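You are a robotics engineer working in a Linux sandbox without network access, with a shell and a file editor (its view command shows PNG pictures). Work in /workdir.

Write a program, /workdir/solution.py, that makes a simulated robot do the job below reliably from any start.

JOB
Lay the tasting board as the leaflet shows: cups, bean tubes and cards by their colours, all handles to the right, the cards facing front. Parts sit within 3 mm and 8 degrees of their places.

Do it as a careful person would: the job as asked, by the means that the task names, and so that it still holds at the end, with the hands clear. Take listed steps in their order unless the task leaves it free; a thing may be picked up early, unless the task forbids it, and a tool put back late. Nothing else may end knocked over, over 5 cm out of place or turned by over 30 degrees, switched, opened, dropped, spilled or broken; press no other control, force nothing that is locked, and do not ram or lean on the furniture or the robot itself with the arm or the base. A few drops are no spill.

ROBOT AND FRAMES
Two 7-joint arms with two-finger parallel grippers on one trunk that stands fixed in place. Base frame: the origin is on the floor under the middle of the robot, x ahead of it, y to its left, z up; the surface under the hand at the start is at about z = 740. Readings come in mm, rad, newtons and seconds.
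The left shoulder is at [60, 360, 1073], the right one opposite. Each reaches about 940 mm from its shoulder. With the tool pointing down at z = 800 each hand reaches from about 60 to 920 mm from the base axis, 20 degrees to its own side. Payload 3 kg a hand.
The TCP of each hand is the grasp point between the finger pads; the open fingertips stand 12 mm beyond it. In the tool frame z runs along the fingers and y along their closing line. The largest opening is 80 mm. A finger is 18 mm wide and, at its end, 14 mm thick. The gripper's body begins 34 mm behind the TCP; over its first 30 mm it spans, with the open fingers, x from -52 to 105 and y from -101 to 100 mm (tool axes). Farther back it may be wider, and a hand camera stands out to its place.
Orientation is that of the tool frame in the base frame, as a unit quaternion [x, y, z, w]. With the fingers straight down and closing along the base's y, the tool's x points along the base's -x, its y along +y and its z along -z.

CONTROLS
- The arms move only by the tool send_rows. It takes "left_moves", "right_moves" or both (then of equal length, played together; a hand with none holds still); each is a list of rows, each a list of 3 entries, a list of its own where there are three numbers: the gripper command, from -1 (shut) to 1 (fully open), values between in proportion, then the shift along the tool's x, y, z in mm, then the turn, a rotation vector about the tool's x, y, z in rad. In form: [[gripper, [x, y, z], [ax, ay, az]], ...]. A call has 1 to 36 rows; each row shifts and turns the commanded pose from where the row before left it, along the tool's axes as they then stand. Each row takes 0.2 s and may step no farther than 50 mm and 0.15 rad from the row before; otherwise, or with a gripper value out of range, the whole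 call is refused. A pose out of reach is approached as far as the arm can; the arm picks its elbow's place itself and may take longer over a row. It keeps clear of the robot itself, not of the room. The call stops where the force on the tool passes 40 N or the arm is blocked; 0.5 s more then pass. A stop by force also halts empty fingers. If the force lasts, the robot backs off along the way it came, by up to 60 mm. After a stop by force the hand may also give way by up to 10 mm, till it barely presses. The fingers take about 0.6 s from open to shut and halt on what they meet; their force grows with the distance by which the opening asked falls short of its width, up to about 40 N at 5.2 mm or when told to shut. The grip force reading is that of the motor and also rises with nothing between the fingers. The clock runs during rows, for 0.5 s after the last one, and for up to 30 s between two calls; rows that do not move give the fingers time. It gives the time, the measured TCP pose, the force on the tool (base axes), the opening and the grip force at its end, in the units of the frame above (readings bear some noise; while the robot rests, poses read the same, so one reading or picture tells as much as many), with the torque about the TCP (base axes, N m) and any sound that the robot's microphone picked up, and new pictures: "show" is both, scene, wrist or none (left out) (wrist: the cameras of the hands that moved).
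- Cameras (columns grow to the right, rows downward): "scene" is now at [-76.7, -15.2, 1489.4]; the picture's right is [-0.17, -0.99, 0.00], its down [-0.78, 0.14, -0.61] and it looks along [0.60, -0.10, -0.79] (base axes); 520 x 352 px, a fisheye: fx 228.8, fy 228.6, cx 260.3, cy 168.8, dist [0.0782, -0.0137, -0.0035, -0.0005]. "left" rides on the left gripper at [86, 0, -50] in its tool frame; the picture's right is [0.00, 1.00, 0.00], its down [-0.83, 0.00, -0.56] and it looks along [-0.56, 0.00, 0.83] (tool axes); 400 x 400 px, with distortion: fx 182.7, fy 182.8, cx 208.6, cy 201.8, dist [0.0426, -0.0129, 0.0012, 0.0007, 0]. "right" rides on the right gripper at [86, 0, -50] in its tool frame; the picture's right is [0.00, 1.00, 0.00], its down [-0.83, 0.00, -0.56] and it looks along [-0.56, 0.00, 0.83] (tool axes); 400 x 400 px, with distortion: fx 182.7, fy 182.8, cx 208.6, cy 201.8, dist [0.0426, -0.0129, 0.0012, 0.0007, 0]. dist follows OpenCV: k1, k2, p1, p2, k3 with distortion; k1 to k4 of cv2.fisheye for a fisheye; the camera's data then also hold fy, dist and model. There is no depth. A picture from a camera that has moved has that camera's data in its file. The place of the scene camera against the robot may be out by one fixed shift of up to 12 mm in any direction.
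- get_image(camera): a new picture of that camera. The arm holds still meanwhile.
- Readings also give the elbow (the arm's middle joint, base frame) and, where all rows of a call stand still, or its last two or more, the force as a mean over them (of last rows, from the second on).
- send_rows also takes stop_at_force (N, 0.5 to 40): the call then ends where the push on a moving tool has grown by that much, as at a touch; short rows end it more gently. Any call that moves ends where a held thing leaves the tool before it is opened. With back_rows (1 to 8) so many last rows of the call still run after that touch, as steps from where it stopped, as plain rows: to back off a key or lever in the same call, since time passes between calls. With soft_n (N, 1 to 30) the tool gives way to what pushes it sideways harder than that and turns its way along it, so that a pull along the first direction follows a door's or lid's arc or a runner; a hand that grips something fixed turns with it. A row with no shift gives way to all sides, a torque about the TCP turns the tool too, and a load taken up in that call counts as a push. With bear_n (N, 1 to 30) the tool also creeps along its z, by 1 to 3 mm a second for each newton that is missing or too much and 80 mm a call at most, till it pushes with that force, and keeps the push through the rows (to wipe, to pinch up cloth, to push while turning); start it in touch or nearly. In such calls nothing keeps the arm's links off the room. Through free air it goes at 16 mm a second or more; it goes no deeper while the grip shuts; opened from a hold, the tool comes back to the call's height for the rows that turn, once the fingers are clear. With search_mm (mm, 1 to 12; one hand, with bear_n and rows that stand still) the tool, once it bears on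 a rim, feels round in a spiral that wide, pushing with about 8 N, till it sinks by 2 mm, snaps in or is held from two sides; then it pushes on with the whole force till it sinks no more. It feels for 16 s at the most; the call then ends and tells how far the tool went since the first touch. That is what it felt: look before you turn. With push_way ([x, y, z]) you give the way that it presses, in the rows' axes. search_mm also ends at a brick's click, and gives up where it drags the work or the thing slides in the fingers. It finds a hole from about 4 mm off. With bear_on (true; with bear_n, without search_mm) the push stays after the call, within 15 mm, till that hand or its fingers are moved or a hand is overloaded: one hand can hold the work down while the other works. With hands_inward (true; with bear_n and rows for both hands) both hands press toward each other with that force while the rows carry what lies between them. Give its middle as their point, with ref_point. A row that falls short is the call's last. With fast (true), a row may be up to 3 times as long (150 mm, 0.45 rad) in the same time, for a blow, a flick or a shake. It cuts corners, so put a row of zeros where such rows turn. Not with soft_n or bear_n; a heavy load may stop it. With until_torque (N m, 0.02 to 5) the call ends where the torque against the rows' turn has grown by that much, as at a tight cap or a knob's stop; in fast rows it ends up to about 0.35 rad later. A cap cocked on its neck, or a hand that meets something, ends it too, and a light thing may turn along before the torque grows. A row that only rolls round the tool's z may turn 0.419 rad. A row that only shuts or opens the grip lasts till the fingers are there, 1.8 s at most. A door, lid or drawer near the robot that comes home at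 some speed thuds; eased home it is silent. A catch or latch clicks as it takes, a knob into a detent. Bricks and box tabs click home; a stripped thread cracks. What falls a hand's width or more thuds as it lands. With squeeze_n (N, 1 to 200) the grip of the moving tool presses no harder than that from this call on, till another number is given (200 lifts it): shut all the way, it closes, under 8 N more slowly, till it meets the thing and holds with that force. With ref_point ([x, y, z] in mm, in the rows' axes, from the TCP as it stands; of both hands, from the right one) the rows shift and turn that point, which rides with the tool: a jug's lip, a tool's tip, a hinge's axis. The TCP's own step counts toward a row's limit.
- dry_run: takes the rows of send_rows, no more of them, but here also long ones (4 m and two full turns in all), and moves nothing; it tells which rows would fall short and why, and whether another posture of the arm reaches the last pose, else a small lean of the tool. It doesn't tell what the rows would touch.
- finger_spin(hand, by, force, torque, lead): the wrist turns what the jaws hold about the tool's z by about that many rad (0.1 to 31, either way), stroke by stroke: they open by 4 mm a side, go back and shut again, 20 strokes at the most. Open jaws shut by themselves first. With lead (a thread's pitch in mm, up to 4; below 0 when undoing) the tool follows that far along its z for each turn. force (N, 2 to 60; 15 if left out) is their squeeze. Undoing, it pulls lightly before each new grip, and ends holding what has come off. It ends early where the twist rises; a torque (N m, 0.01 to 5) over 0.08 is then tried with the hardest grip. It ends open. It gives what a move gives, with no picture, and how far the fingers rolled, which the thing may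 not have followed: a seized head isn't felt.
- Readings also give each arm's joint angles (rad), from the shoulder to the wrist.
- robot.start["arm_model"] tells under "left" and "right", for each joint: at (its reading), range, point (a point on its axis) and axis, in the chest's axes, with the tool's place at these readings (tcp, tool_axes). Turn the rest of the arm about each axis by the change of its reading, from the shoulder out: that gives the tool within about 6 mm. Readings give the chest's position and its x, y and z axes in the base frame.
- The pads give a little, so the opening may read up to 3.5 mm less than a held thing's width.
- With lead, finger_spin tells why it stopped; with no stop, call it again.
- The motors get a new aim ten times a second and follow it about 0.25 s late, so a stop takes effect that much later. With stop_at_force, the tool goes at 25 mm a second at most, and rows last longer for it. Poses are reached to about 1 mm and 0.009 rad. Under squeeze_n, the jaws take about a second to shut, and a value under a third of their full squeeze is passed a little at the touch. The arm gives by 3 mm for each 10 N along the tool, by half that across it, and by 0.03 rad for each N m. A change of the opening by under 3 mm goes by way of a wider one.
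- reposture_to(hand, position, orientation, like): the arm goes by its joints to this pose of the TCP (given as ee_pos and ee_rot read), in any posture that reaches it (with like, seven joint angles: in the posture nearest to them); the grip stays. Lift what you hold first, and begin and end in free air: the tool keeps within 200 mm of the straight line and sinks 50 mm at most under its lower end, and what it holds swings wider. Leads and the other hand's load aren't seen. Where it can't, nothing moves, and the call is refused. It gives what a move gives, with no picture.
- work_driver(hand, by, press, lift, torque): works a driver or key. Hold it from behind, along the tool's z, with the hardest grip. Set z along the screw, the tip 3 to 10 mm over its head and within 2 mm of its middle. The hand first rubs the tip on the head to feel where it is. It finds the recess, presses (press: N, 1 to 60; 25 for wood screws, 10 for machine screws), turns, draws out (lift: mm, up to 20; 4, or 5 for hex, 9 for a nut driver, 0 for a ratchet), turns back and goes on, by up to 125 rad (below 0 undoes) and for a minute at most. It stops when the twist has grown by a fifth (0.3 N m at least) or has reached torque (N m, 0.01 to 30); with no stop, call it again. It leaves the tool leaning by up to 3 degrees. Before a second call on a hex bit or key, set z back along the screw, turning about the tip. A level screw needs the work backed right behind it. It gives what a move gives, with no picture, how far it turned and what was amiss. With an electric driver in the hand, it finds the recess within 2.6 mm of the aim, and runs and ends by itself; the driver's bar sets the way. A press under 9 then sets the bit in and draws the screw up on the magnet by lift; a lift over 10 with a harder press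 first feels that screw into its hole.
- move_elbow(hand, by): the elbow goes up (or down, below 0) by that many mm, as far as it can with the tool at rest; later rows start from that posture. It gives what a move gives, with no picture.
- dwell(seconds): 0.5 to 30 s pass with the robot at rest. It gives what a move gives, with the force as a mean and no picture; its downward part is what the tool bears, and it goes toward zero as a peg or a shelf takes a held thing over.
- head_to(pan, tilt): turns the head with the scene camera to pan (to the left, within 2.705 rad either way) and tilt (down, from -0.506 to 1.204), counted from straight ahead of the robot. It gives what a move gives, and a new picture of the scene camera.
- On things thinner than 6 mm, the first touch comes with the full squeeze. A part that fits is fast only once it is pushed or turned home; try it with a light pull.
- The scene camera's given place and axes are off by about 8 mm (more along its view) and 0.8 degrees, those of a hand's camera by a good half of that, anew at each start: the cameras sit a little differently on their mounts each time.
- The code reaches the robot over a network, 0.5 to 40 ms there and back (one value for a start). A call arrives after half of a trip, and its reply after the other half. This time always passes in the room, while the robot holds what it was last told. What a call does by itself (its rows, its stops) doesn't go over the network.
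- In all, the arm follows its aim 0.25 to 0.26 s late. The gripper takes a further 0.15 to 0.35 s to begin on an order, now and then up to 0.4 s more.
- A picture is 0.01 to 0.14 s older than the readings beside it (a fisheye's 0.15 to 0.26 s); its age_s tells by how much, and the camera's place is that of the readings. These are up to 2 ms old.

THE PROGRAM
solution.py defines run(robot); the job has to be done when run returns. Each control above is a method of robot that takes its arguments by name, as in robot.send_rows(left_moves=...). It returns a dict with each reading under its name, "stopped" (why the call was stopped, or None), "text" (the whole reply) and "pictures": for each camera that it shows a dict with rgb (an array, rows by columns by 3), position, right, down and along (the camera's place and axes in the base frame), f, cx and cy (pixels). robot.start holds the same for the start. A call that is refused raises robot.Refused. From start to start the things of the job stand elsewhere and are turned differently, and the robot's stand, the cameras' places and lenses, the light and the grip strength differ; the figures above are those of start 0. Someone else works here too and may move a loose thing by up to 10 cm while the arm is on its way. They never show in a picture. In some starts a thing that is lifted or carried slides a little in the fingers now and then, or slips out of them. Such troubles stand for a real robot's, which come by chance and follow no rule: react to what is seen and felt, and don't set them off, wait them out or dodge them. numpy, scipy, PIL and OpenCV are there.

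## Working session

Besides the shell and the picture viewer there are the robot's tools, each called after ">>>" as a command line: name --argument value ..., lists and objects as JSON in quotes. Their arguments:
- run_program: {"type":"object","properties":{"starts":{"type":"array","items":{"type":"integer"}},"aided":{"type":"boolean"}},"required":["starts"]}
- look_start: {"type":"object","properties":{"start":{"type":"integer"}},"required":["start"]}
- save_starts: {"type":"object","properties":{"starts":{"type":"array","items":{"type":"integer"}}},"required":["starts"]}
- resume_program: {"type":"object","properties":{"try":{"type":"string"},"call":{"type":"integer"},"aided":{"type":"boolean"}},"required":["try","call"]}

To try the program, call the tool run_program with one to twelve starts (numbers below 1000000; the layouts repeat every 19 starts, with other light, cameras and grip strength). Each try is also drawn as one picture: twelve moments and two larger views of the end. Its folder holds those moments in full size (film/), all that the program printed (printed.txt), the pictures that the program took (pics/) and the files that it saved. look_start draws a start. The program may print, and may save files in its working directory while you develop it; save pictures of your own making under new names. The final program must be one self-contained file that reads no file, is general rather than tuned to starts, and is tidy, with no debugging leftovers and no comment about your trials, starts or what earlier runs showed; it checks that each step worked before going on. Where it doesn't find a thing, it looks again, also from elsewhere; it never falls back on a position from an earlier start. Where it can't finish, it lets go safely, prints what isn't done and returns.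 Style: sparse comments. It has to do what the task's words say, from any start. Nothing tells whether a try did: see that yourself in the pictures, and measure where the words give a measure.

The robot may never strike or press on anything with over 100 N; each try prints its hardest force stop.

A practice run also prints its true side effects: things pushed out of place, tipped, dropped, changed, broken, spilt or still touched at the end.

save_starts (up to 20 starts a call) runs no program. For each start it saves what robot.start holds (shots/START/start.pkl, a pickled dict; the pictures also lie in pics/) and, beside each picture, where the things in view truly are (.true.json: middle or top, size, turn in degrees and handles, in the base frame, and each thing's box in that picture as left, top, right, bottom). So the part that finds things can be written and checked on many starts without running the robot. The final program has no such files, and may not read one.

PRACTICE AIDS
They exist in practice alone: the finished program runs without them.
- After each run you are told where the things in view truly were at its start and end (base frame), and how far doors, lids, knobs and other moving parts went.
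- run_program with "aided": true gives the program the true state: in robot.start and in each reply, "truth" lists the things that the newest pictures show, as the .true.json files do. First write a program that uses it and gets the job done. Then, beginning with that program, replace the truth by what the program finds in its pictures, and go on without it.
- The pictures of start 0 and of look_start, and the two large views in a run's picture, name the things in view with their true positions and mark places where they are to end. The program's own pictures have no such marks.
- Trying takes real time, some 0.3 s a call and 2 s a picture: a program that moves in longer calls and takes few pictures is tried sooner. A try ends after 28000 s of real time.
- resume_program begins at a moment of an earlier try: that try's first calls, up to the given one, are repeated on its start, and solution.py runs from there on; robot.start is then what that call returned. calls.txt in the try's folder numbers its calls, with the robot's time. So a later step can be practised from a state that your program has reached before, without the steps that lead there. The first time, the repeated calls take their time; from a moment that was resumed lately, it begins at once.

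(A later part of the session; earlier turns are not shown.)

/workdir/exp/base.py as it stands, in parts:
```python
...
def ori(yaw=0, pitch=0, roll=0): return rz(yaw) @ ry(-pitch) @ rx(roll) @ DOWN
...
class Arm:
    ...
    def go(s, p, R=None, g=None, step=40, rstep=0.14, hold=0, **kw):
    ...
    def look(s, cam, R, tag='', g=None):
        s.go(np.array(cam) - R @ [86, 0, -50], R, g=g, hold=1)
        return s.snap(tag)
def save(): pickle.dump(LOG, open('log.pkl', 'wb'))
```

View /workdir/v/a.png

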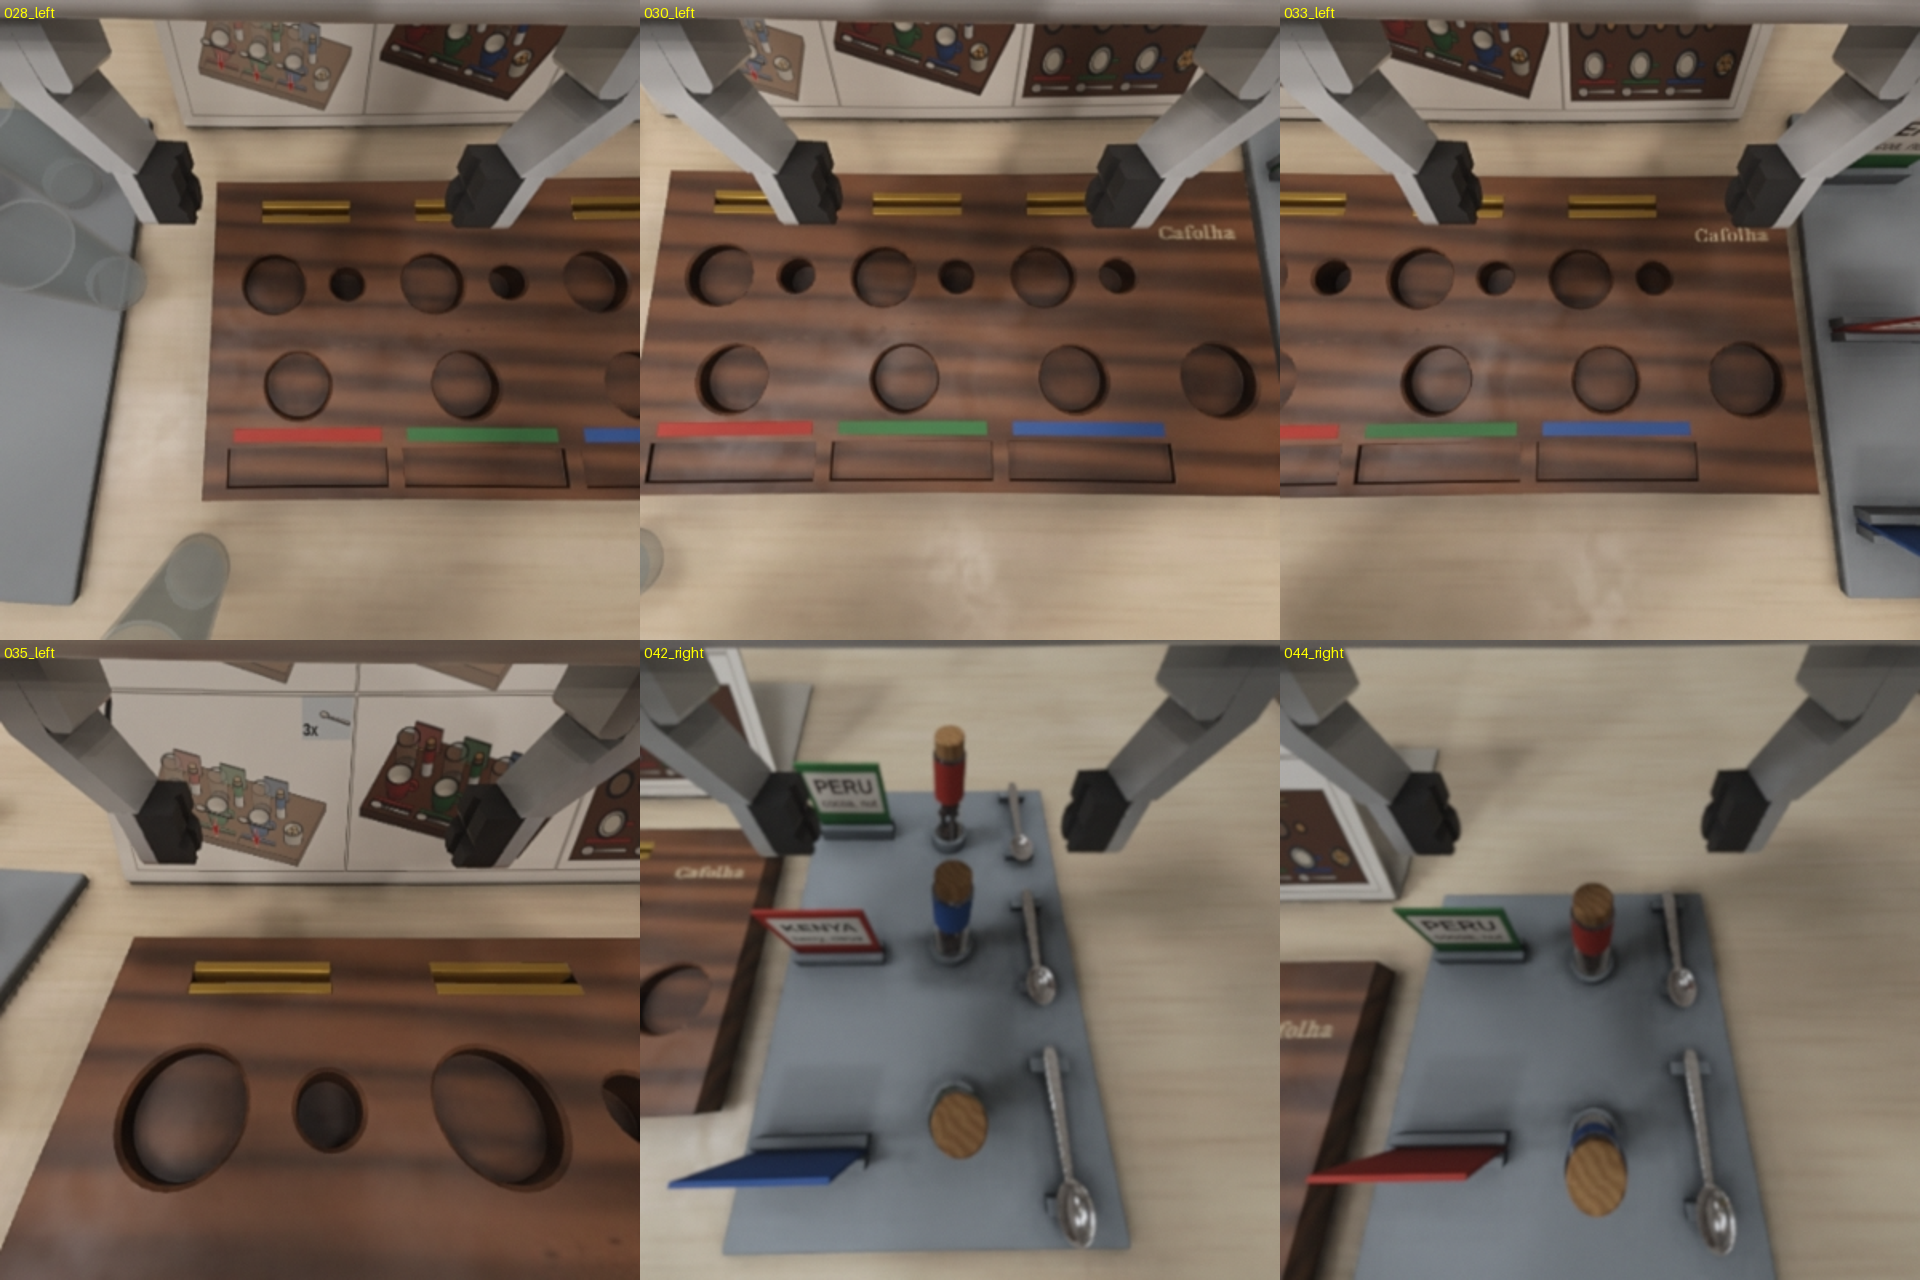

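View /workdir/v/b.png

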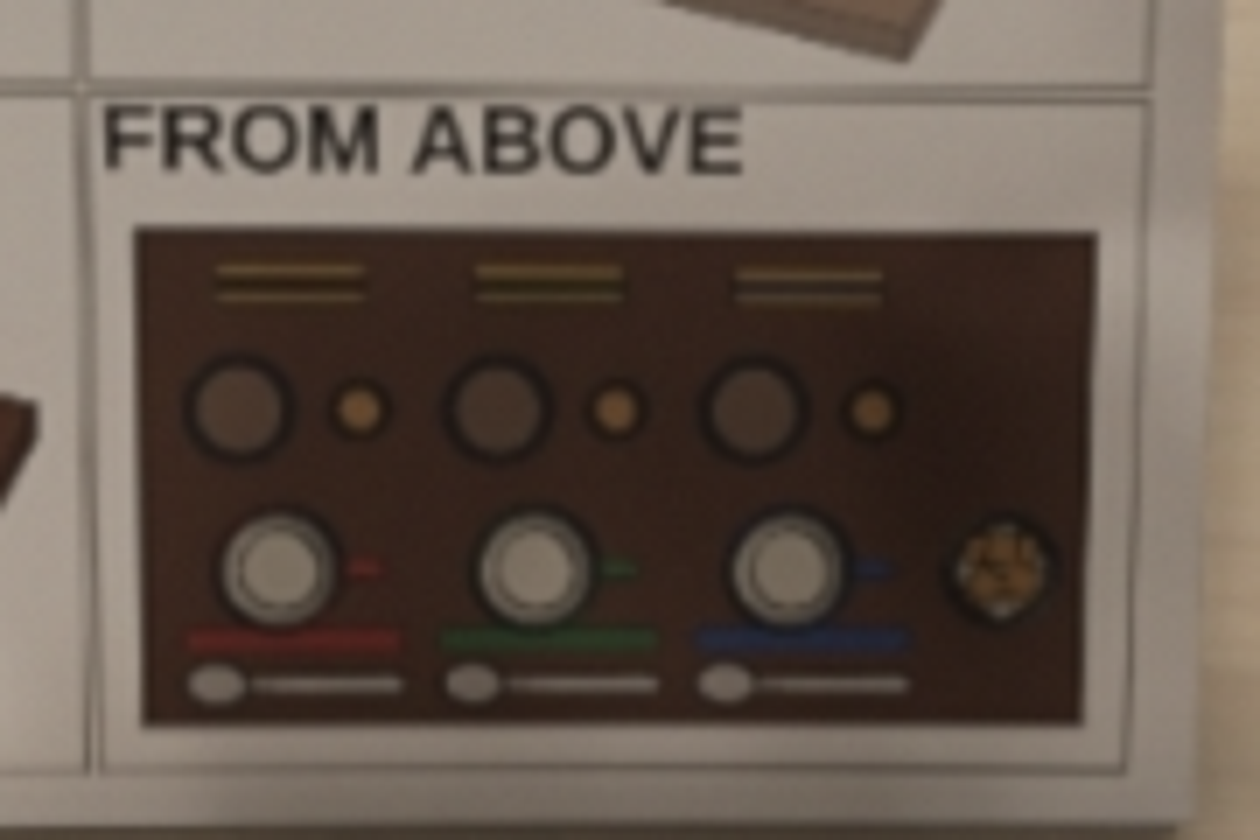

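```bash
cd /workdir; cat exp/base.py > solution.py; cat >> solution.py <<'EOF'
import time
def run(robot):
    L, R = Arm(robot, 'left'), Arm(robot, 'right')
    R.go([450, -450, 1050], ori())
    L.go([616.8, -50, 900], ori(0,-25))
    r = L.go([616.8, -170, 900], ori(0,-25)); print(r['text'])
    r = L.go([616.8, -170, 900], ori(0,-25)); print(r['text'][:300])
    print(robot.dry_run(left_moves=[[1,[0,-300,0],[0,0,0]]]))
    print(robot.dry_run(left_moves=[[1,[0,0,0],[0,0,-3.0]], [1,[0,0,0],[0,0,-2.0]]]))
    print(robot.dry_run(left_moves=[[1,[0,0,0],[0,0,3.0]]]))
    L.go([560, 0, 950], ori())
    for i in range(4):
        r = robot.send_rows(left_moves=[[1,[0,0,0],[0,0,0]]]); print('zero', r['left_ee_pos'], r['left_ee_rot'], r['clock'])
    for i in range(2):
        r = robot.dwell(seconds=0.5); print('dwell', r['left_ee_pos'], r['left_ee_rot'], r['clock'])
    for i in range(6):
        r = robot.send_rows(left_moves=[[1,[0,0.5,0],[0,0,0]]]); print('y+.5', r['left_ee_pos'], r['left_ee_rot'], r['clock'])
    for i in range(6):
        r = robot.send_rows(left_moves=[[1,[0,40*(-1)**i,0],[0,0,0]]]*2); print('y+-80', r['left_ee_pos'], r['left_ee_rot'], r['clock'])
    for i in range(5): L.go([600, 30, 900], ori())
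    B = np.array([592, -52, 764.])
    for A, s in ((L, 1), (R, -1)):
        for (dx, dy, h, yaw, pitch, roll) in ((0,0,260,0,-30,0),(0,100,160,0,-30,0),(0,0,160,0,-30,0),(0,-100,160,0,-30,0),(0,0,200,0,0,0),
                 (0,0,220,-70,-20,0),(0,0,220,70,-20,0),(0,-40,220,-150,-30,0),(0,0,220,0,-20,25),(0,0,220,0,-20,-25)):
            Rm = ori(s*yaw, pitch, roll)
            al = Rm @ np.array([-0.5623, 0, 0.8269])
            cam = B + [dx, s*dy, 0] - al*h/abs(al[2])
            A.look(cam, Rm, 'cal')
            print(A.r[A.name+'_joint angles'])
        A.go([500, -50+s*100, 1000], ori(s*-60))
        A.go([450, s*450, 1050], ori())
    save()
EOF
```

```text
(no output)
```

>>> run_program --starts '[0]' --aided true

```text
start 0: the program ran to its end; ended at 86 s after 75 calls; force stops 0; side effects: none; picture: runs/006_start0/film.png
truly, at the start (base frame, mm): tasting board middle [592.0, -52.0, 752.0], turned -89.0 degrees; red origin card middle [590.0, -316.0, 779.0], turned -90.0 degrees; red bean tube middle [700.0, -395.0, 791.0], turned -90.0 degrees; small water glass middle [622.0, 220.0, 784.0], turned 174.0 degrees; red tasting cup middle [683.0, 354.0, 774.0], turned 35.0 degrees; tasting spoon middle [477.0, -454.0, 759.0], turned 0.0 degrees; green origin card middle [710.0, -316.0, 779.0], turned -90.0 degrees; green bean tube middle [490.0, -395.0, 791.0], turned -90.0 degrees; small water glass middle [698.0, 260.0, 784.0], turned -35.0 degrees; green tasting cup middle [471.0, 371.0, 774.0], turned -108.0 degrees; tasting spoon middle [595.0, -454.0, 759.0], turned 0.0 degrees; blue origin card middle [470.0, -316.0, 779.0], turned -90.0 degrees; blue bean tube middle [595.0, -395.0, 791.0], turned -90.0 degrees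; small water glass middle [436.0, 152.0, 776.0], turned -162.0 degrees; blue tasting cup middle [570.0, 368.0, 774.0], turned -58.0 degrees; tasting spoon middle [713.0, -454.0, 759.0], turned 0.0 degrees
truly, at the end (base frame, mm): tasting board middle [592.0, -52.0, 752.0], turned -89.0 degrees; red origin card middle [590.0, -316.0, 779.0], turned -90.0 degrees; red bean tube middle [700.0, -395.0, 791.0], turned -90.0 degrees; small water glass middle [622.0, 220.0, 784.0], turned 174.0 degrees; red tasting cup middle [683.0, 354.0, 774.0], turned 35.0 degrees; tasting spoon middle [477.0, -454.0, 759.0], turned 0.0 degrees; green origin card middle [710.0, -316.0, 779.0], turned -90.0 degrees; green bean tube middle [490.0, -395.0, 791.0], turned -90.0 degrees; small water glass middle [698.0, 260.0, 784.0], turned -35.0 degrees; green tasting cup middle [471.0, 371.0, 774.0], turned -108.0 degrees; tasting spoon middle [595.0, -454.0, 759.0], turned 0.0 degrees; blue origin card middle [470.0, -316.0, 779.0], turned -90.0 degrees; blue bean tube middle [595.0, -395.0, 791.0], turned -90.0 degrees; small water glass middle [436.0, 152.0, 776.0], turned -162.0 degrees; blue tasting cup middle [570.0, 368.0, 774.0], turned -58.0 degrees; tasting spoon middle [713.0, -454.0, 759.0], turned 0.0 degrees
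0, 0.9] w 80.3 t 41.1
[0.469, 0.534, 0.131, 1.791, 0.398, 0.778, 1.524]
left go [ 563.2 -108.6  897.7] err [18.   36.83  5.8 ] [  4.63   5.46 -80.59] F [0.2, 0.3, -0.9] w 80.3 t 43.5
[1.777, 1.07, -1.25, 1.909, 1.534, 0.841, 2.077]
left go [ 590.6 -116.6  912. ] err [-1.75  9.42 -1.9 ] [-3.24 -4.78 22.65] F [0.0, -0.3, -1.3] w 80.3 t 47.6
[0.911, 1.328, -0.89, 0.443, 0.853, 1.976, 0.89]
left go [590.6  12.6 912. ] err [-1.25 -0.42  0.4 ] [ 0.01 -0.22 -0.14] F [0.1, 0.0, 0.2] w 80.3 t 49.8
[1.244, 0.796, -0.998, 1.74, 1.197, 1.421, -0.099]
left go [ 500.   50. 1000.] err [ 0.8 -0.6 -0.3] [ 0.04 -0.16 -0.  ] F [0.0, -0.9, 0.1] w 80.3 t 52.1
left go [ 450.  450. 1050.] err [0.3 0.5 0.3] [0.11 0.11 0.23] F [-0.7, 0.0, 1.4] w 80.3 t 55.6
right go [622.3 -52.  937.7] err [ 0.09  0.1  -2.1 ] [-0.33  0.13  0.09] F [-0.8, 0.0, 0.0] w 80.2 t 58.9
[0.307, 0.752, 0.183, 1.281, 0.099, 1.592, 0.45]
right go [ 629.7 -152.   837.7] err [0.62 0.6  1.6 ] [ 0.22 -0.2  -0.06] F [-0.7, 0.8, 0.3] w 80.2 t 60.4
[0.199, 0.773, 0.131, 1.496, 0.068, 1.374, 0.286]
right go [629.7 -52.  837.7] err [-1.08  0.2  -0.6 ] [-0.25 -0.09 -0.05] F [0.4, -0.2, 0.9] w 80.2 t 61.8
[0.318, 0.902, 0.169, 1.279, 0.086, 1.443, 0.426]
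right go [629.7  48.  837.7] err [ 0.52 -0.3  -0.7 ] [-0.03  0.16 -0.11] F [-0.7, -0.5, -0.6] w 80.2 t 63.2
[0.45, 1.162, 0.197, 0.812, 0.096, 1.627, 0.557]
right go [542. -52. 914.] err [-0.4 -0.3 -0.3] [0.11 0.   0.34] F [-0.8, -0.6, -0.2] w 80.2 t 65.2
[0.442, 0.284, 0.129, 2.135, -0.052, 0.724, 0.6]
right go [594.7 -44.5 907.6] err [ 1.17 -0.4  -0.7 ] [-0.13  0.28 -0.14] F [-0.4, 0.3, -0.7] w 80.2 t 67.7
[0.398, 0.581, 0.227, 1.648, -0.339, 1.243, -0.45]
right go [594.7 -59.5 907.6] err [-0.13 -0.7   1.2 ] [ 0.37 -0.16  0.05] F [0.7, -0.7, -0.5] w 80.2 t 72.0
[0.408, 0.394, 0.038, 1.991, 0.49, 0.778, 1.307]
right go [563.2   4.6 897.7] err [ 15.4  -31.03   5.4 ] [-4.38  4.55 68.74] F [0.3, -1.2, -0.2] w 80.2 t 74.9
[1.819, 0.979, -1.279, 2.133, 1.569, 0.728, 2.07]
right go [ 590.6 -116.6  912. ] err [-0.45  0.72  0.4 ] [-0.1   0.12  0.23] F [1.1, 0.1, 0.3] w 80.2 t 79.0
[1.255, 0.838, -1.178, 1.866, 1.211, 1.543, -0.293]
right go [590.6  12.6 912. ] err [ 0.35  0.28 -0.5 ] [ 0.1  -0.24 -0.27] F [-0.7, 0.3, -0.2] w 80.2 t 81.3
[1.267, 1.223, -1.176, 1.107, 0.738, 1.833, 0.185]
right go [ 500. -150. 1000.] err [ 1.4 -1.   0.5] [0.1  0.06 0.26] F [-0.1, 0.9, 0.2] w 80.2 t 83.4
right go [ 450. -450. 1050.] err [-2.1  0.2  1.1] [0. 0. 0.] F [0.0, 1.3, 0.5] w 80.2 t 85.5
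```

```bash
cd /workdir; grep -v '^right_\|^chest\|^head' runs/006_start0/printed.txt | cut -c1-900 | head -76
```

```text
right go [ 450. -450. 1050.] err [ 0.4 -1.2 -0.1] [0.23 0.   0.11] F [-0.1, -0.5, 0.1] w 80.2 t 1.5
left go [616.8 -50.  900. ] err [ 0.2 -1.8  0.4] [0.   0.07 0.  ] F [0.5, -0.1, 0.2] w 80.3 t 3.7
left go [ 616.8 -170.   900. ] err [-0.2 53.8  0.4] [-0.11 -0.04  0.02] F [-0.6, 0.3, 0.8] w 80.3 t 5.1
clock: 5.1
left_ee_pos: [616.6, -116.2, 900.4]
left_ee_rot: [0.0, 0.976, -0.001, -0.216]
left_force: [-0.6, 0.3, 0.8]
left_moment: [0.01, 0.0, 0.0]
left_width: 80.3
left_finger_force: 0.0
left_joint angles: [0.572, 1.274, 0.223, 0.44, 0.056, 1.778, 0.679]
left_elbow: [323.9, 166.6, 1084.6]
left hand out of reach, approached as far as the arm can: row 2 (row 2: the arm is stretched; short by 14.0 mm and 0.0 rad)
left joints allow a turn about the tool's z of: [4.363, -1.396]
left go [ 616.8 -170.   900. ] err [-0.5 53.3  0.2] [-0.11 -0.04  0.02] F [0.1, 0.7, -0.6] w 80.3 t 5.8
clock: 5.8
left_ee_pos: [616.3, -116.7, 900.2]
left_ee_rot: [0.0, 0.976, -0.001, -0.216]
left_force: [0.1, 0.7, -0.6]
left_moment: [0.01, 0.01, 0.02]
left_width: 80.3
left_finger_force: 0.0
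left_joint angles: [0.572, 1.269, 0.225, 0.452, 0.056, 1.773, 0.679]
left_elbow: [324.0, 169.7, 1088.6]
left h
{'stopped': None, 'text': 'left hand would fall short: row 1 (row 1: the arm is stretched; short by 299.0 mm and 0.0 rad; no clear posture reaches the last pose from here)', 'left hand would fall short': 'row 1 (row 1: the arm is stretched; short by 299.0 mm and 0.0 rad; no clear posture reaches the last pose from here)', 'truth': [{'name': 'tasting board', 'centre': [592.0, -52.0, 752.0], 'size': [400.0, 210.0, 24.0], 'yaw': -89.0, 'tilt': 0, 'foot_top_z': [740.0, 764.0]}, {'name': 'red origin card', 'centre': [590.0, -316.0, 779.0], 'size': [60.0, 2.0, 62.0], 'yaw': -90.0, 'tilt': 0, 'foot_top_z': [748.0, 810.0]}, {'name': 'red bean tube', 'centre': [700.0, -395.0, 791.0], 'size': [22.0, 22.0, 86.0], 'yaw': -90.0, 'tilt': 0, 'foot_top_z': [748.0, 834.0]}, {'name': 'small water glass', 'centre': [622.0, 220.0, 784.0], 'size': [47.0, 46.0, 72.0], 'yaw': 174.0, 'tilt': 0, 'foot_top_z': [7
{'stopped': None, 'text': 'left hand would fall short: row 1, 2 (row 1: joint 7 at its end (1 is at the shoulder); short by 3.0 mm and 1.361 rad; another posture of the arm reaches the last pose)', 'left hand would fall short': 'row 1, 2 (row 1: joint 7 at its end (1 is at the shoulder); short by 3.0 mm and 1.361 rad; another posture of the arm reaches the last pose)', 'truth': [{'name': 'tasting board', 'centre': [592.0, -52.0, 752.0], 'size': [400.0, 210.0, 24.0], 'yaw': -89.0, 'tilt': 0, 'foot_top_z': [740.0, 764.0]}, {'name': 'red origin card', 'centre': [590.0, -316.0, 779.0], 'size': [60.0, 2.0, 62.0], 'yaw': -90.0, 'tilt': 0, 'foot_top_z': [748.0, 810.0]}, {'name': 'red bean tube', 'centre': [700.0, -395.0, 791.0], 'size': [22.0, 22.0, 86.0], 'yaw': -90.0, 'tilt': 0, 'foot_top_z':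 [748.0, 834.0]}, {'name': 'small water glass', 'centre': [622.0, 220.0, 784.0], 'size': [47.0, 46.0, 
{'stopped': None, 'text': 'every row is in reach', 'every row is in reach': '', 'truth': [{'name': 'tasting board', 'centre': [592.0, -52.0, 752.0], 'size': [400.0, 210.0, 24.0], 'yaw': -89.0, 'tilt': 0, 'foot_top_z': [740.0, 764.0]}, {'name': 'red origin card', 'centre': [590.0, -316.0, 779.0], 'size': [60.0, 2.0, 62.0], 'yaw': -90.0, 'tilt': 0, 'foot_top_z': [748.0, 810.0]}, {'name': 'red bean tube', 'centre': [700.0, -395.0, 791.0], 'size': [22.0, 22.0, 86.0], 'yaw': -90.0, 'tilt': 0, 'foot_top_z': [748.0, 834.0]}, {'name': 'small water glass', 'centre': [622.0, 220.0, 784.0], 'size': [47.0, 46.0, 72.0], 'yaw': 174.0, 'tilt': 0, 'foot_top_z': [748.0, 820.0]}, {'name': 'red tasting cup', 'centre': [683.0, 354.0, 774.0], 'size': [74.0, 55.0, 52.0], 'yaw': 35.0, 'tilt': 0, 'foot_top_z': [748.0, 800.0]}, {'name': 'tasting spoon', 'centre': [477.0, -454.0, 759.0], 'size': [92.0, 17.0, 6.0]
left go [560.   0. 950.] err [-0.8 -0.1  1.5] [-0.23 -0.11  0.11] F [0.4, -0.7, 0.0] w 80.3 t 7.9
zero [559.2, -0.2, 951.1] [0.0, 1.0, -0.001, 0.0] 8.6
zero [559.3, -0.2, 951.1] [0.0, 1.0, -0.001, 0.0] 9.3
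zero [559.2, -0.2, 951.1] [0.0, 1.0, -0.001, 0.0] 10.1
zero [559.3, -0.2, 951.1] [0.0, 1.0, -0.001, 0.0] 10.8
dwell [559.3, -0.2, 951.1] [0.0, 1.0, -0.001, 0.0] 11.8
dwell [559.3, -0.2, 951.1] [0.0, 1.0, -0.001, 0.0] 12.8
y+.5 [560.5, 0.8, 950.9] [-0.001, 1.0, -0.001, 0.0] 13.5
y+.5 [560.5, 0.7, 950.9] [-0.001, 1.0, -0.001, 0.0] 14.2
y+.5 [559.3, 1.8, 950.0] [-0.001, 1.0, -0.001, 0.0] 14.9
y+.5 [559.2, 1.8, 949.9] [-0.001, 1.0, -0.001, 0.0] 15.7
y+.5 [559.8, 2.6, 950.1] [-0.001, 1.0, -0.001, 0.0] 16.4
y+.5 [559.8, 3.1, 950.0] [0.0, 1.0, -0.001, 0.0] 17.1
y+-80 [558.7, 84.1, 949.7] [0.0, 1.0, 0.001, 0.001] 18.3
y+-80 [558.2, 3.5, 949.1] [0.0, 1.0, 0.003, 0.001] 19.2
y+-80 [559.1, 82.9, 950.4] [0.0, 1.0, -0.001, 0.002] 20.1
y+-80 [559.8, 1.8, 950.1] [0.0, 1.0, 0.003, 0.001] 21.0
y+-80 [560.7, 81.9, 950.6] [0.001, 1.0, -0.001, 0.002] 22.0
y+-80 [560.0, 2.1, 949.6] [0.0, 1.0, 0.003, 0.001] 22.9
left go [600.  30. 900.] err [ 1.2  2.9 -1.4] [ 0.11  0.23 -0.11] F [-0.4, 0.0, 0.8] w 80.3 t 23.8
left go [600.  30. 900.] err [-0.7  0.2 -0.6] [ 0.23  0.11 -0.11] F [-0.6, 0.3, 0.0] w 80.3 t 24.5
left go [600.  30. 900.] err [ 0.5 -0.1  0.8] [ 0.11 -0.34 -0.11] F [-0.6, 1.1, 0.0] w 80.3 t 25.2
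left go [600.  30. 900.] err [-0.4  1.  -0.6] [-0.23  0.    0.34] F [-0.3, 0.8, 0.2] w 80.3 t 26.0
left go [600.  30. 900.] err [ 0.  -0.7 -0.5] [ 0.34 -0.11 -0.23] F [-0.5, -0.5, 0.6] w 80.3 t 26.7
left go [622.3 -52.  937.7] err [0.69 0.4  0.9 ] [-0.22 -0.09  0.06] F [-0.1, -0.3, 0.1] w 80.3 t 28.3
[0.421, 1.016, 0.269, 0.829, 0.068, 1.745, 0.613]
left go [629.7  48.  837.7] err [-1.48  0.3   0.1 ] [-0.11  0.27  0.03] F [-0.3, 0.5, -0.7] w 80.3 t 29.8
[0.281, 0.913, 0.227, 1.269, 0.051, 1.449, 0.445]
left go [629.7 -52.  837.7] err [-0.58  0.    1.  ] [ 0.08  0.02 -0.14] F [-0.1, -0.7, 0.1] w 80.3 t 31.1
[0.438, 1.175, 0.244, 0.792, 0.054, 1.634, 0.574]
left go [ 629.7 -152.   837.7] err [-1.58 80.    0.1 ] [-0.03  0.02 -0.11] F [0.6, 0.4, -0.1] w 80.3 t 32.0
[0.499, 1.353, 0.246, 0.463, 0.051, 1.773, 0.606]
left go [542. -52. 914.] err [-0.4 -1.5 -0.5] [ 0.   -0.34  0.11] F [-0.2, 0.2, -0.6] w 80.3 t 34.1
[0.497, 0.454, 0.23, 1.881, -0.143, 0.819, 0.805]
left go [594.7 -59.5 907.6] err [ 0.57 -0.5   0.5 ] [0.29 0.31 0.13] F [-0.3, -0.2, -0.4] w 80.3 t 36.8
[0.487, 0.813, 0.332, 1.269, -0.394, 1.435, -0.34]
left go [594.7 -44.5 907.6] err [ 0.67  0.3  -0.8 ] [-0.25  0.08  0.06] F [0.0, 0.0, 0.9] w 80.3 t 41.1
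[0.469, 0.534, 0.131, 1.791, 0.398, 0.778, 1.524]
left go [ 563.2 -108.6  897.7] err [18.   36.83  5.8 ] [  4.63   5.46 -80.59] F [0.2, 0.3, -0.9] w 80.3 t 43.5
[1.777, 1.07, -1.25, 1.909, 1.534, 0.841, 2.077]
left go [ 590.6 -116.6  912. ] err [-1.75  9.42 -1.9 ] [-3.24 -4.78 22.65] F [0.0, -0.3, -1.3] w 80.3 t 47.6
[0.911, 1.328, -0.89, 0.443, 0.853, 1.976, 0.89]
left go [590.6  12.6 912. ] err [-1.25 -0.42  0.4 ] [ 0.01 -0.22 -0.14] F [0.1, 0.0, 0.2] w 80.3 t 49.8
[1.244, 0.796, -0.998, 1.74, 1.197, 1.421, -0.099]
left go [ 500.   50. 1000.] err [ 0.8 -0.6 -0.3] [ 0.04 -0.16 -0.  ] F [0.0, -0.9, 0.1] w 80.3 t 52.1
left go [ 450.  450. 1050.] err [0.3 0.5 0.3] [0.11 0.11 0.23] F [-0.7, 0.0, 1.4] w 80.3 t 55.6
right go [622.3 -52.  937.7] err [ 0.09  0.1  -2.1 ] [-0.33  0.13  0.09] F [-0.8, 0.0, 0.0] w 80.2 t 58.9
[0.307, 0.752, 0.183, 1.281, 0.099, 1.592, 0.45]
```

```bash
cd /workdir; cat > geo.py <<'EOF'
import numpy as np, cv2, pickle, json
from scipy.spatial.transform import Rotation as Rot
from scipy.optimize import least_squares
from PIL import Image
def rz(a): return Rot.from_euler('z', a, degrees=True).as_matrix()
class V:
    def __init__(s, pic, hand=None):
        s.pic=pic; s.hand=hand; s.rgb=pic['rgb'].astype(np.float32)
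        s.p0=np.array(pic['position'],float); s.R0=np.stack([pic['right'],pic['down'],pic['along']],1)
        s.fix(np.zeros(6))
    def fix(s,c):
        s.p=s.p0+s.R0@c[:3]; s.R=s.R0@Rot.from_rotvec(c[3:6]).as_matrix()
    def proj(s,P):
        q=(P-s.p)@s.R; z=np.maximum(q[...,2],1e-3); x=q[...,0]/z; y=q[...,1]/z
        k=s.pic['dist']; r2=np.minimum(x*x+y*y,3.5)
        g=1+k[0]*r2+k[1]*r2*r2+k[4]*r2**3
        u=x*g+2*k[2]*x*y+k[3]*(r2+2*x*x); v=y*g+k[2]*(r2+2*y*y)+2*k[3]*x*y
        return np.stack([u*s.pic['f']+s.pic['cx'],v*s.pic['fy']+s.pic['cy']],-1)
    def ray(s,uv):
        K=np.array([[s.pic['f'],0,s.pic['cx']],[0,s.pic['fy'],s.pic['cy']],[0,0,1]])
        n=cv2.undistortPoints(np.array(uv,float).reshape(-1,1,2),K,np.array(s.pic['dist'])).reshape(-1,2)
        return np.c_[n,np.ones(len(n))]@s.R.T
    def at(s,uv,z):
        d=s.ray(uv); return s.p+d*((z-s.p[2])/d[:,2:])
    def samp(s,uv,img=None,interp=cv2.INTER_LINEAR):
        img=s.rgb if img is None else img
        uv=uv.astype(np.float32)
        return cv2.remap(img,uv[...,0],uv[...,1],interp,borderValue=0)
def load(run):
    return [(t,V(r['pictures'][h],h),r) for t,h,r in pickle.load(open(f'runs/{run}/log.pkl','rb'))]
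EOF
cat > t1.py <<'EOF'
from geo import *
L=load('006_start0')
gx,gy=np.meshgrid(np.arange(-210,210,0.25),np.arange(115,-115,-0.25))
P=np.stack([gx,gy,0*gx],-1)@rz(-89).T+[592,-52,764]
ims=[]
for i in (1,2):
    v=L[i][1]; ims.append(v.samp(v.proj(P),interp=cv2.INTER_CUBIC))
im=np.clip(np.vstack(ims)*1.3,0,255).astype(np.uint8)
for x in range(-200,201,20):
    cv2.line(im,((x+210)*4,0),((x+210)*4,12),(0,255,255),1); cv2.putText(im,str(x),((x+210)*4-15,25),0,0.45,(0,0,255))
for y in range(-100,101,20):
    cv2.line(im,(0,(115-y)*4),(12,(115-y)*4),(0,255,255),1); cv2.putText(im,str(y),(12,(115-y)*4+4),0,0.45,(0,0,255))
Image.fromarray(im).save('v/a.png')
EOF
python3 t1.py
```

```text
(no output)
```

View /workdir/v/a.png

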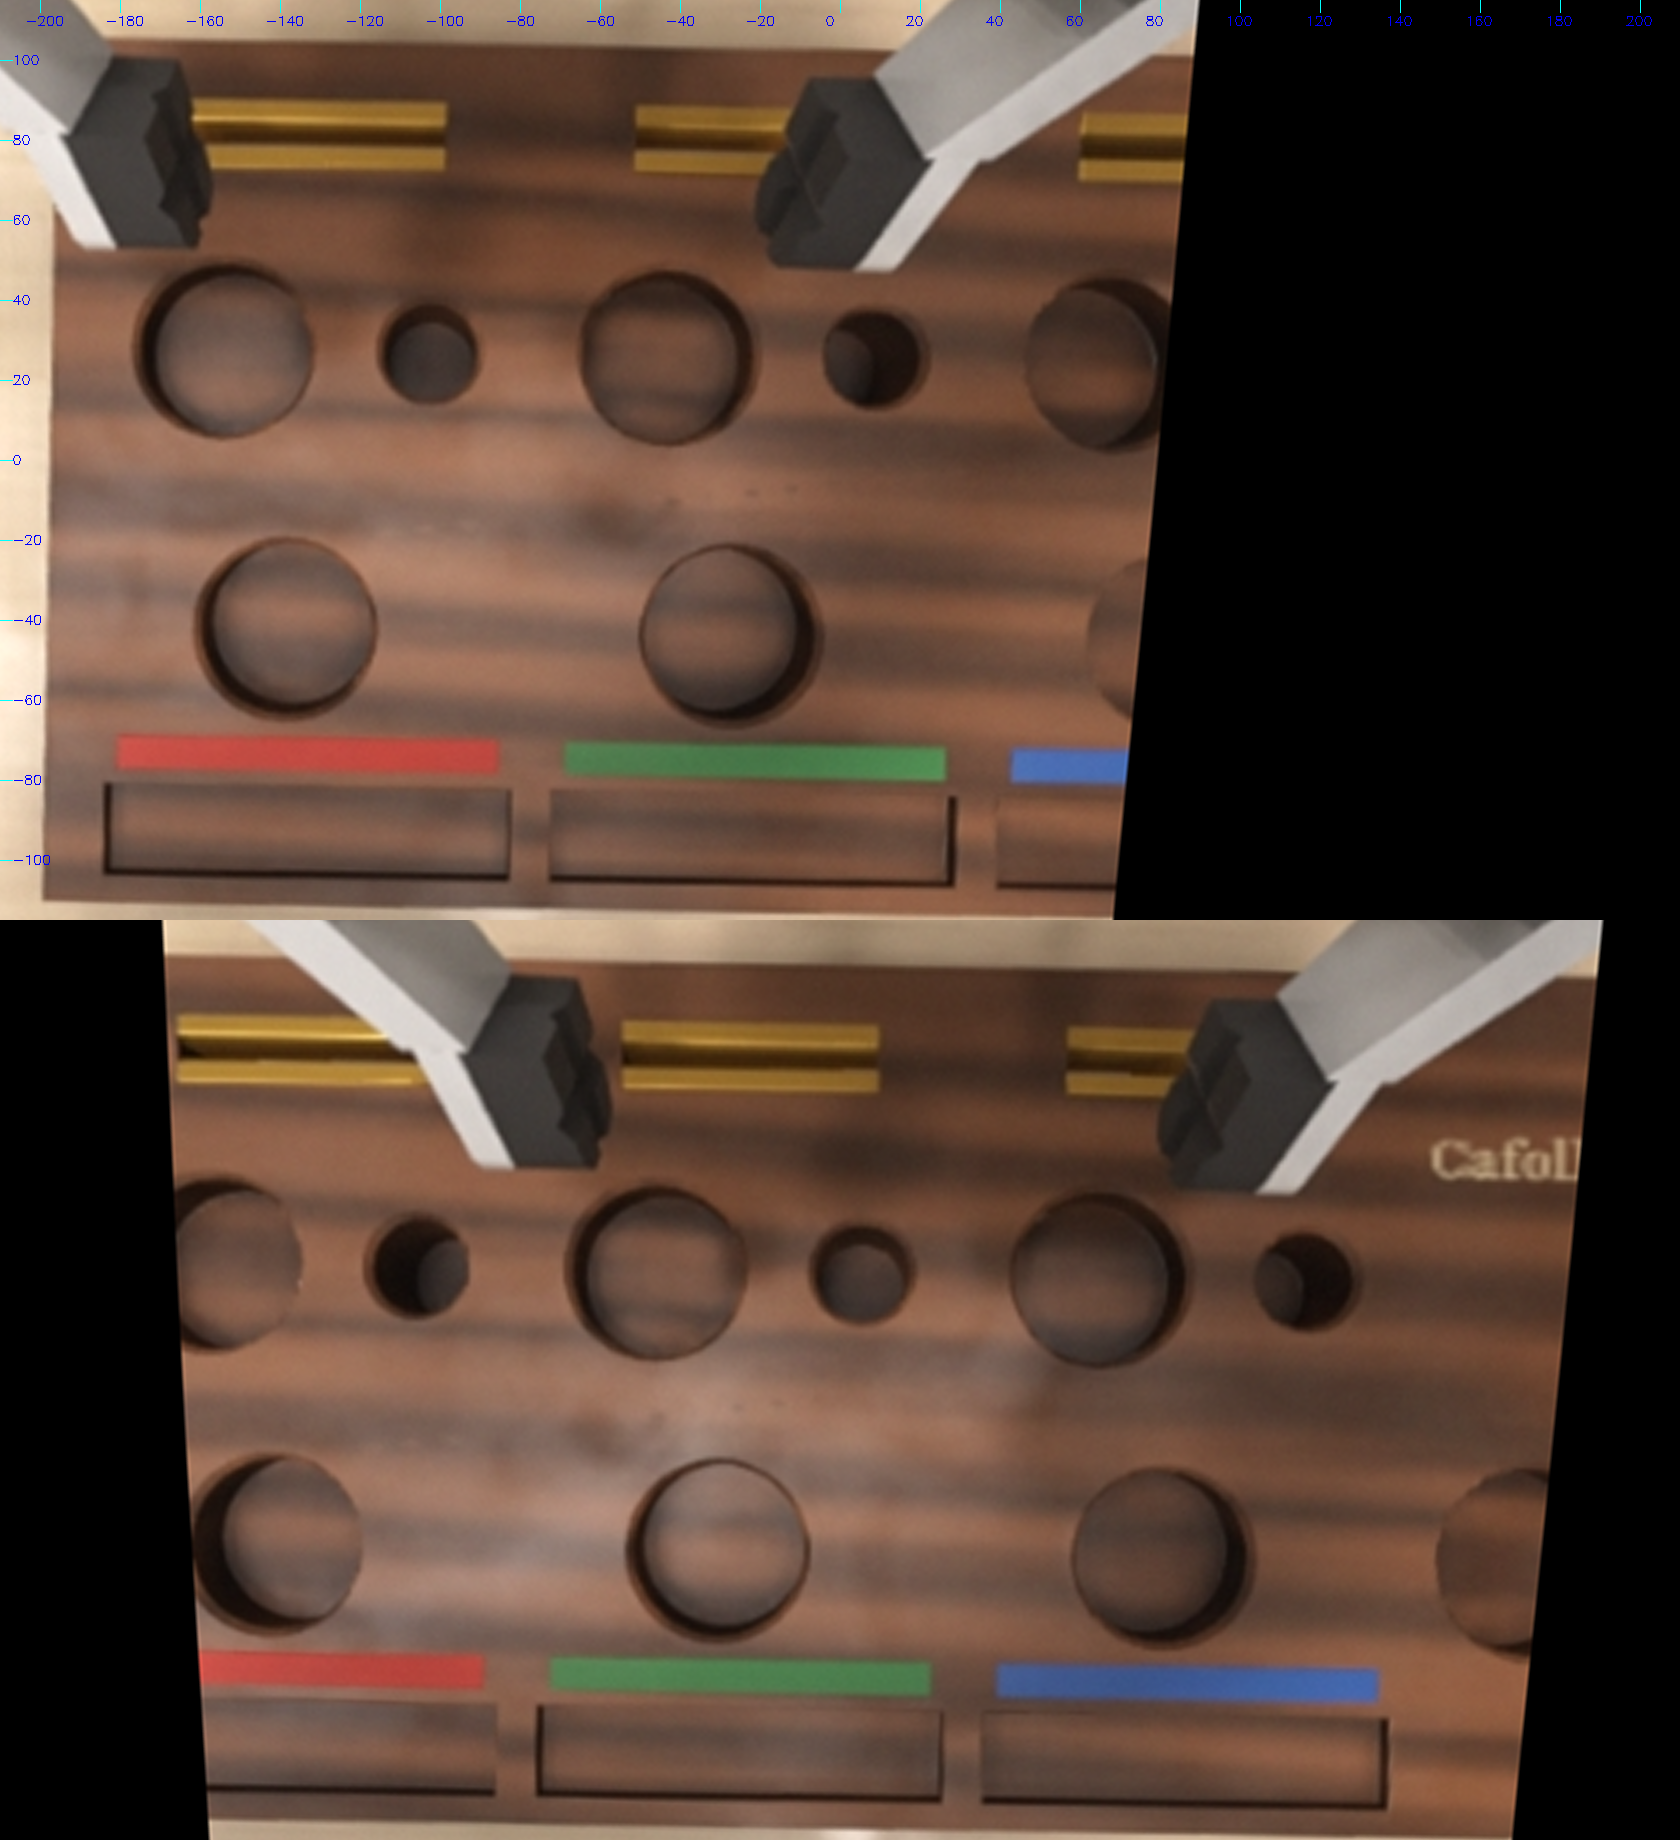

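```bash
cd /workdir; cat > t2.py <<'EOF'
from geo import *
import sys
from scipy import ndimage as ndi
L=load('006_start0')
def finger_mask():
    m=np.zeros((400,400),np.uint8)
    cv2.fillPoly(m,[np.array([[0,0],[400,0],[400,60],[310,152],[262,152],[262,70],[340,20],[70,20],[142,70],[142,152],[85,152],[0,70]])],1)
    return m[::-1,::-1].copy()
FM=finger_mask()
def edges(m):
    xc,yc,hl,hw,pitch,zs=m
    out=[]
    for k in range(3):
        cx=xc+(k-1)*pitch
        for s in (-1,1):
            for t in np.linspace(-hl+4,hl-4,12): out.append([cx+t,yc+s*hw,zs,0,s,k])
            for t in (-1.2,0,1.2): out.append([cx+s*hl,yc+t,zs,s,0,k])
    for s in (-1,1):
        for t in np.linspace(-190,190,39): out.append([t,s*105,0,0,s,3])
        for t in np.linspace(-95,95,20): out.append([s*200,t,0,s,0,3])
    return np.array(out)
def world(E,b):
    R=rz(b[2]); return E[:,:3]@R.T+[b[0],b[1],b[3]], np.c_[E[:,3:5],0*E[:,0]]@R.T
CH=np.array([[1,-.5,-.5],[-1,1,0],[-1,0,1],[-.33,-.33,-.33]])
def measure(v,E,b,rng):
    P,N=world(E,b)
    T=np.cross([0,0,1],N)
    uv=v.proj(P); t=v.proj(P+T*.5)-uv; t/=np.linalg.norm(t,axis=1,keepdims=True)
    n=np.c_[t[:,1],-t[:,0]]; n*=np.sign(((v.proj(P+N*.5)-uv)*n).sum(1))[:,None]
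    s=np.arange(-rng-2,rng+2.01,0.25)
    pts=uv[:,None]+n[:,None]*s[None,:,None]
    prof=sum(v.samp(pts+t[:,None]*k,interp=cv2.INTER_CUBIC) for k in(-.7,0,.7))/3
    prof=(prof*CH[E[:,5].astype(int)][:,None]).sum(-1)
    g=-ndi.gaussian_filter1d(prof,3,axis=1,order=1)*4
    i=g[:,8:-8].argmax(1)+8; a=np.arange(len(i))
    d=s[i]+0.25*np.clip(0.5*(g[a,i-1]-g[a,i+1])/(g[a,i-1]-2*g[a,i]+g[a,i+1]-1e-9),-1,1)
    ok=(g[a,i]>4)&(uv>8).all(1)&(uv<392).all(1)&(i>8)&(i<len(s)-9)
    ui=np.clip(uv,0,399).astype(int); ok&=FM[ui[:,1],ui[:,0]]==0
    ok&=(E[:,5]<3)|(((v.p-P)*N).sum(1)<-5)
    return ok,uv+n*d[:,None],n
x=np.r_[np.zeros(12),592,-52,-89,764,-26,-74,46,4,108,0.]
for it,rng in enumerate((8,5,3,2,2)):
    for t,v,r in L: v.fix(x[:6] if v.hand=='left' else x[6:12])
    M=[measure(v,edges(x[16:]),x[12:16],rng) for t,v,r in L]
    def res(x,split=False):
        P,_=world(edges(x[16:]),x[12:16]); o=[]
        for (t,v,r),(ok,q,n) in zip(L,M):
            v.fix(x[:6] if v.hand=='left' else x[6:12])
            o.append(((v.proj(P[ok])-q[ok])*n[ok]).sum(1))
        return o if split else np.concatenate(o)
    S=least_squares(res,x,loss='cauchy',f_scale=0.5 if it>1 else 1.5,x_scale='jac'); x=S.x
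    np.set_printoptions(precision=3,suppress=True,linewidth=150)
    print(x[:3],np.degrees(x[3:6]),x[6:9],np.degrees(x[9:12]),'\n',x[12:16],x[16:],np.median(abs(S.fun)),len(S.fun))
print([ (len(o),round(float(np.median(abs(o))),2)) for o in res(x,True)])
pickle.dump(x,open('cal0.pkl','wb'))
gx,gy=np.meshgrid(np.arange(-210,210,0.25),np.arange(115,-115,-0.25))
P=np.stack([gx,gy,0*gx],-1)@rz(x[14]).T+[x[12],x[13],x[15]]
acc=[];
for t,v,r in L:
    uv=v.proj(P); im=v.samp(uv,interp=cv2.INTER_CUBIC); ok=v.samp(uv,(1-FM).astype(np.float32))>0.99
    im[~ok]=np.nan; acc.append(im)
acc=np.array(acc)
im=np.vstack([np.nanmedian(acc,0),np.nanmin(acc,0)])
np.save('mosaic.npy',im)
Image.fromarray(np.clip(im*1.3,0,255).astype(np.uint8)).save('v/a.png')
EOF
python3 t2.py
```

```text
[5.433 2.917 5.094] [-0.215  0.107 -0.643] [-1.03   0.509  3.685] [0.556 0.077 0.56 ] 
 [591.981 -51.503 -89.208 763.59 ] [-28.246 -68.136  46.102   4.114 108.1     0.718] 0.142650166758454 2785
[5.522 3.056 5.042] [-0.234  0.111 -0.71 ] [-1.012  0.749  3.619] [0.59  0.08  0.555] 
 [592.037 -51.457 -89.191 763.694] [-28.183 -68.082  46.103   4.11  108.035   0.611] 0.14423063317261778 3011
[5.543 2.965 5.166] [-0.264  0.1   -0.721] [-0.921  0.688  3.724] [0.564 0.059 0.534] 
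 [592.067 -51.362 -89.179 763.483] [-28.075 -68.05   46.079   4.101 107.966   0.805] 0.133481199698847 2967
[5.538 2.95  5.162] [-0.268  0.101 -0.721] [-0.931  0.684  3.72 ] [0.562 0.062 0.535] 
 [592.07  -51.352 -89.178 763.481] [-28.066 -68.051  46.077   4.1   107.964   0.812] 0.1316760561226915 2946
[5.537 2.95  5.162] [-0.268  0.101 -0.721] [-0.929  0.682  3.719] [0.562 0.062 0.535] 
 [592.069 -51.352 -89.179 763.481] [-28.066 -68.051  46.078   4.101 107.964   0.812] 0.13293492625964148 2946
[(183, 0.07), (119, 0.13), (121, 0.11), (115, 0.11), (126, 0.07), (143, 0.2), (147, 0.11), (191, 0.21), (165, 0.1), (172, 0.13), (181, 0.11), (101, 0.17), (118, 0.1), (121, 0.1), (127, 0.12), (148, 0.17), (144, 0.11), (177, 0.29), (179, 0.15), (168, 0.17)]
```

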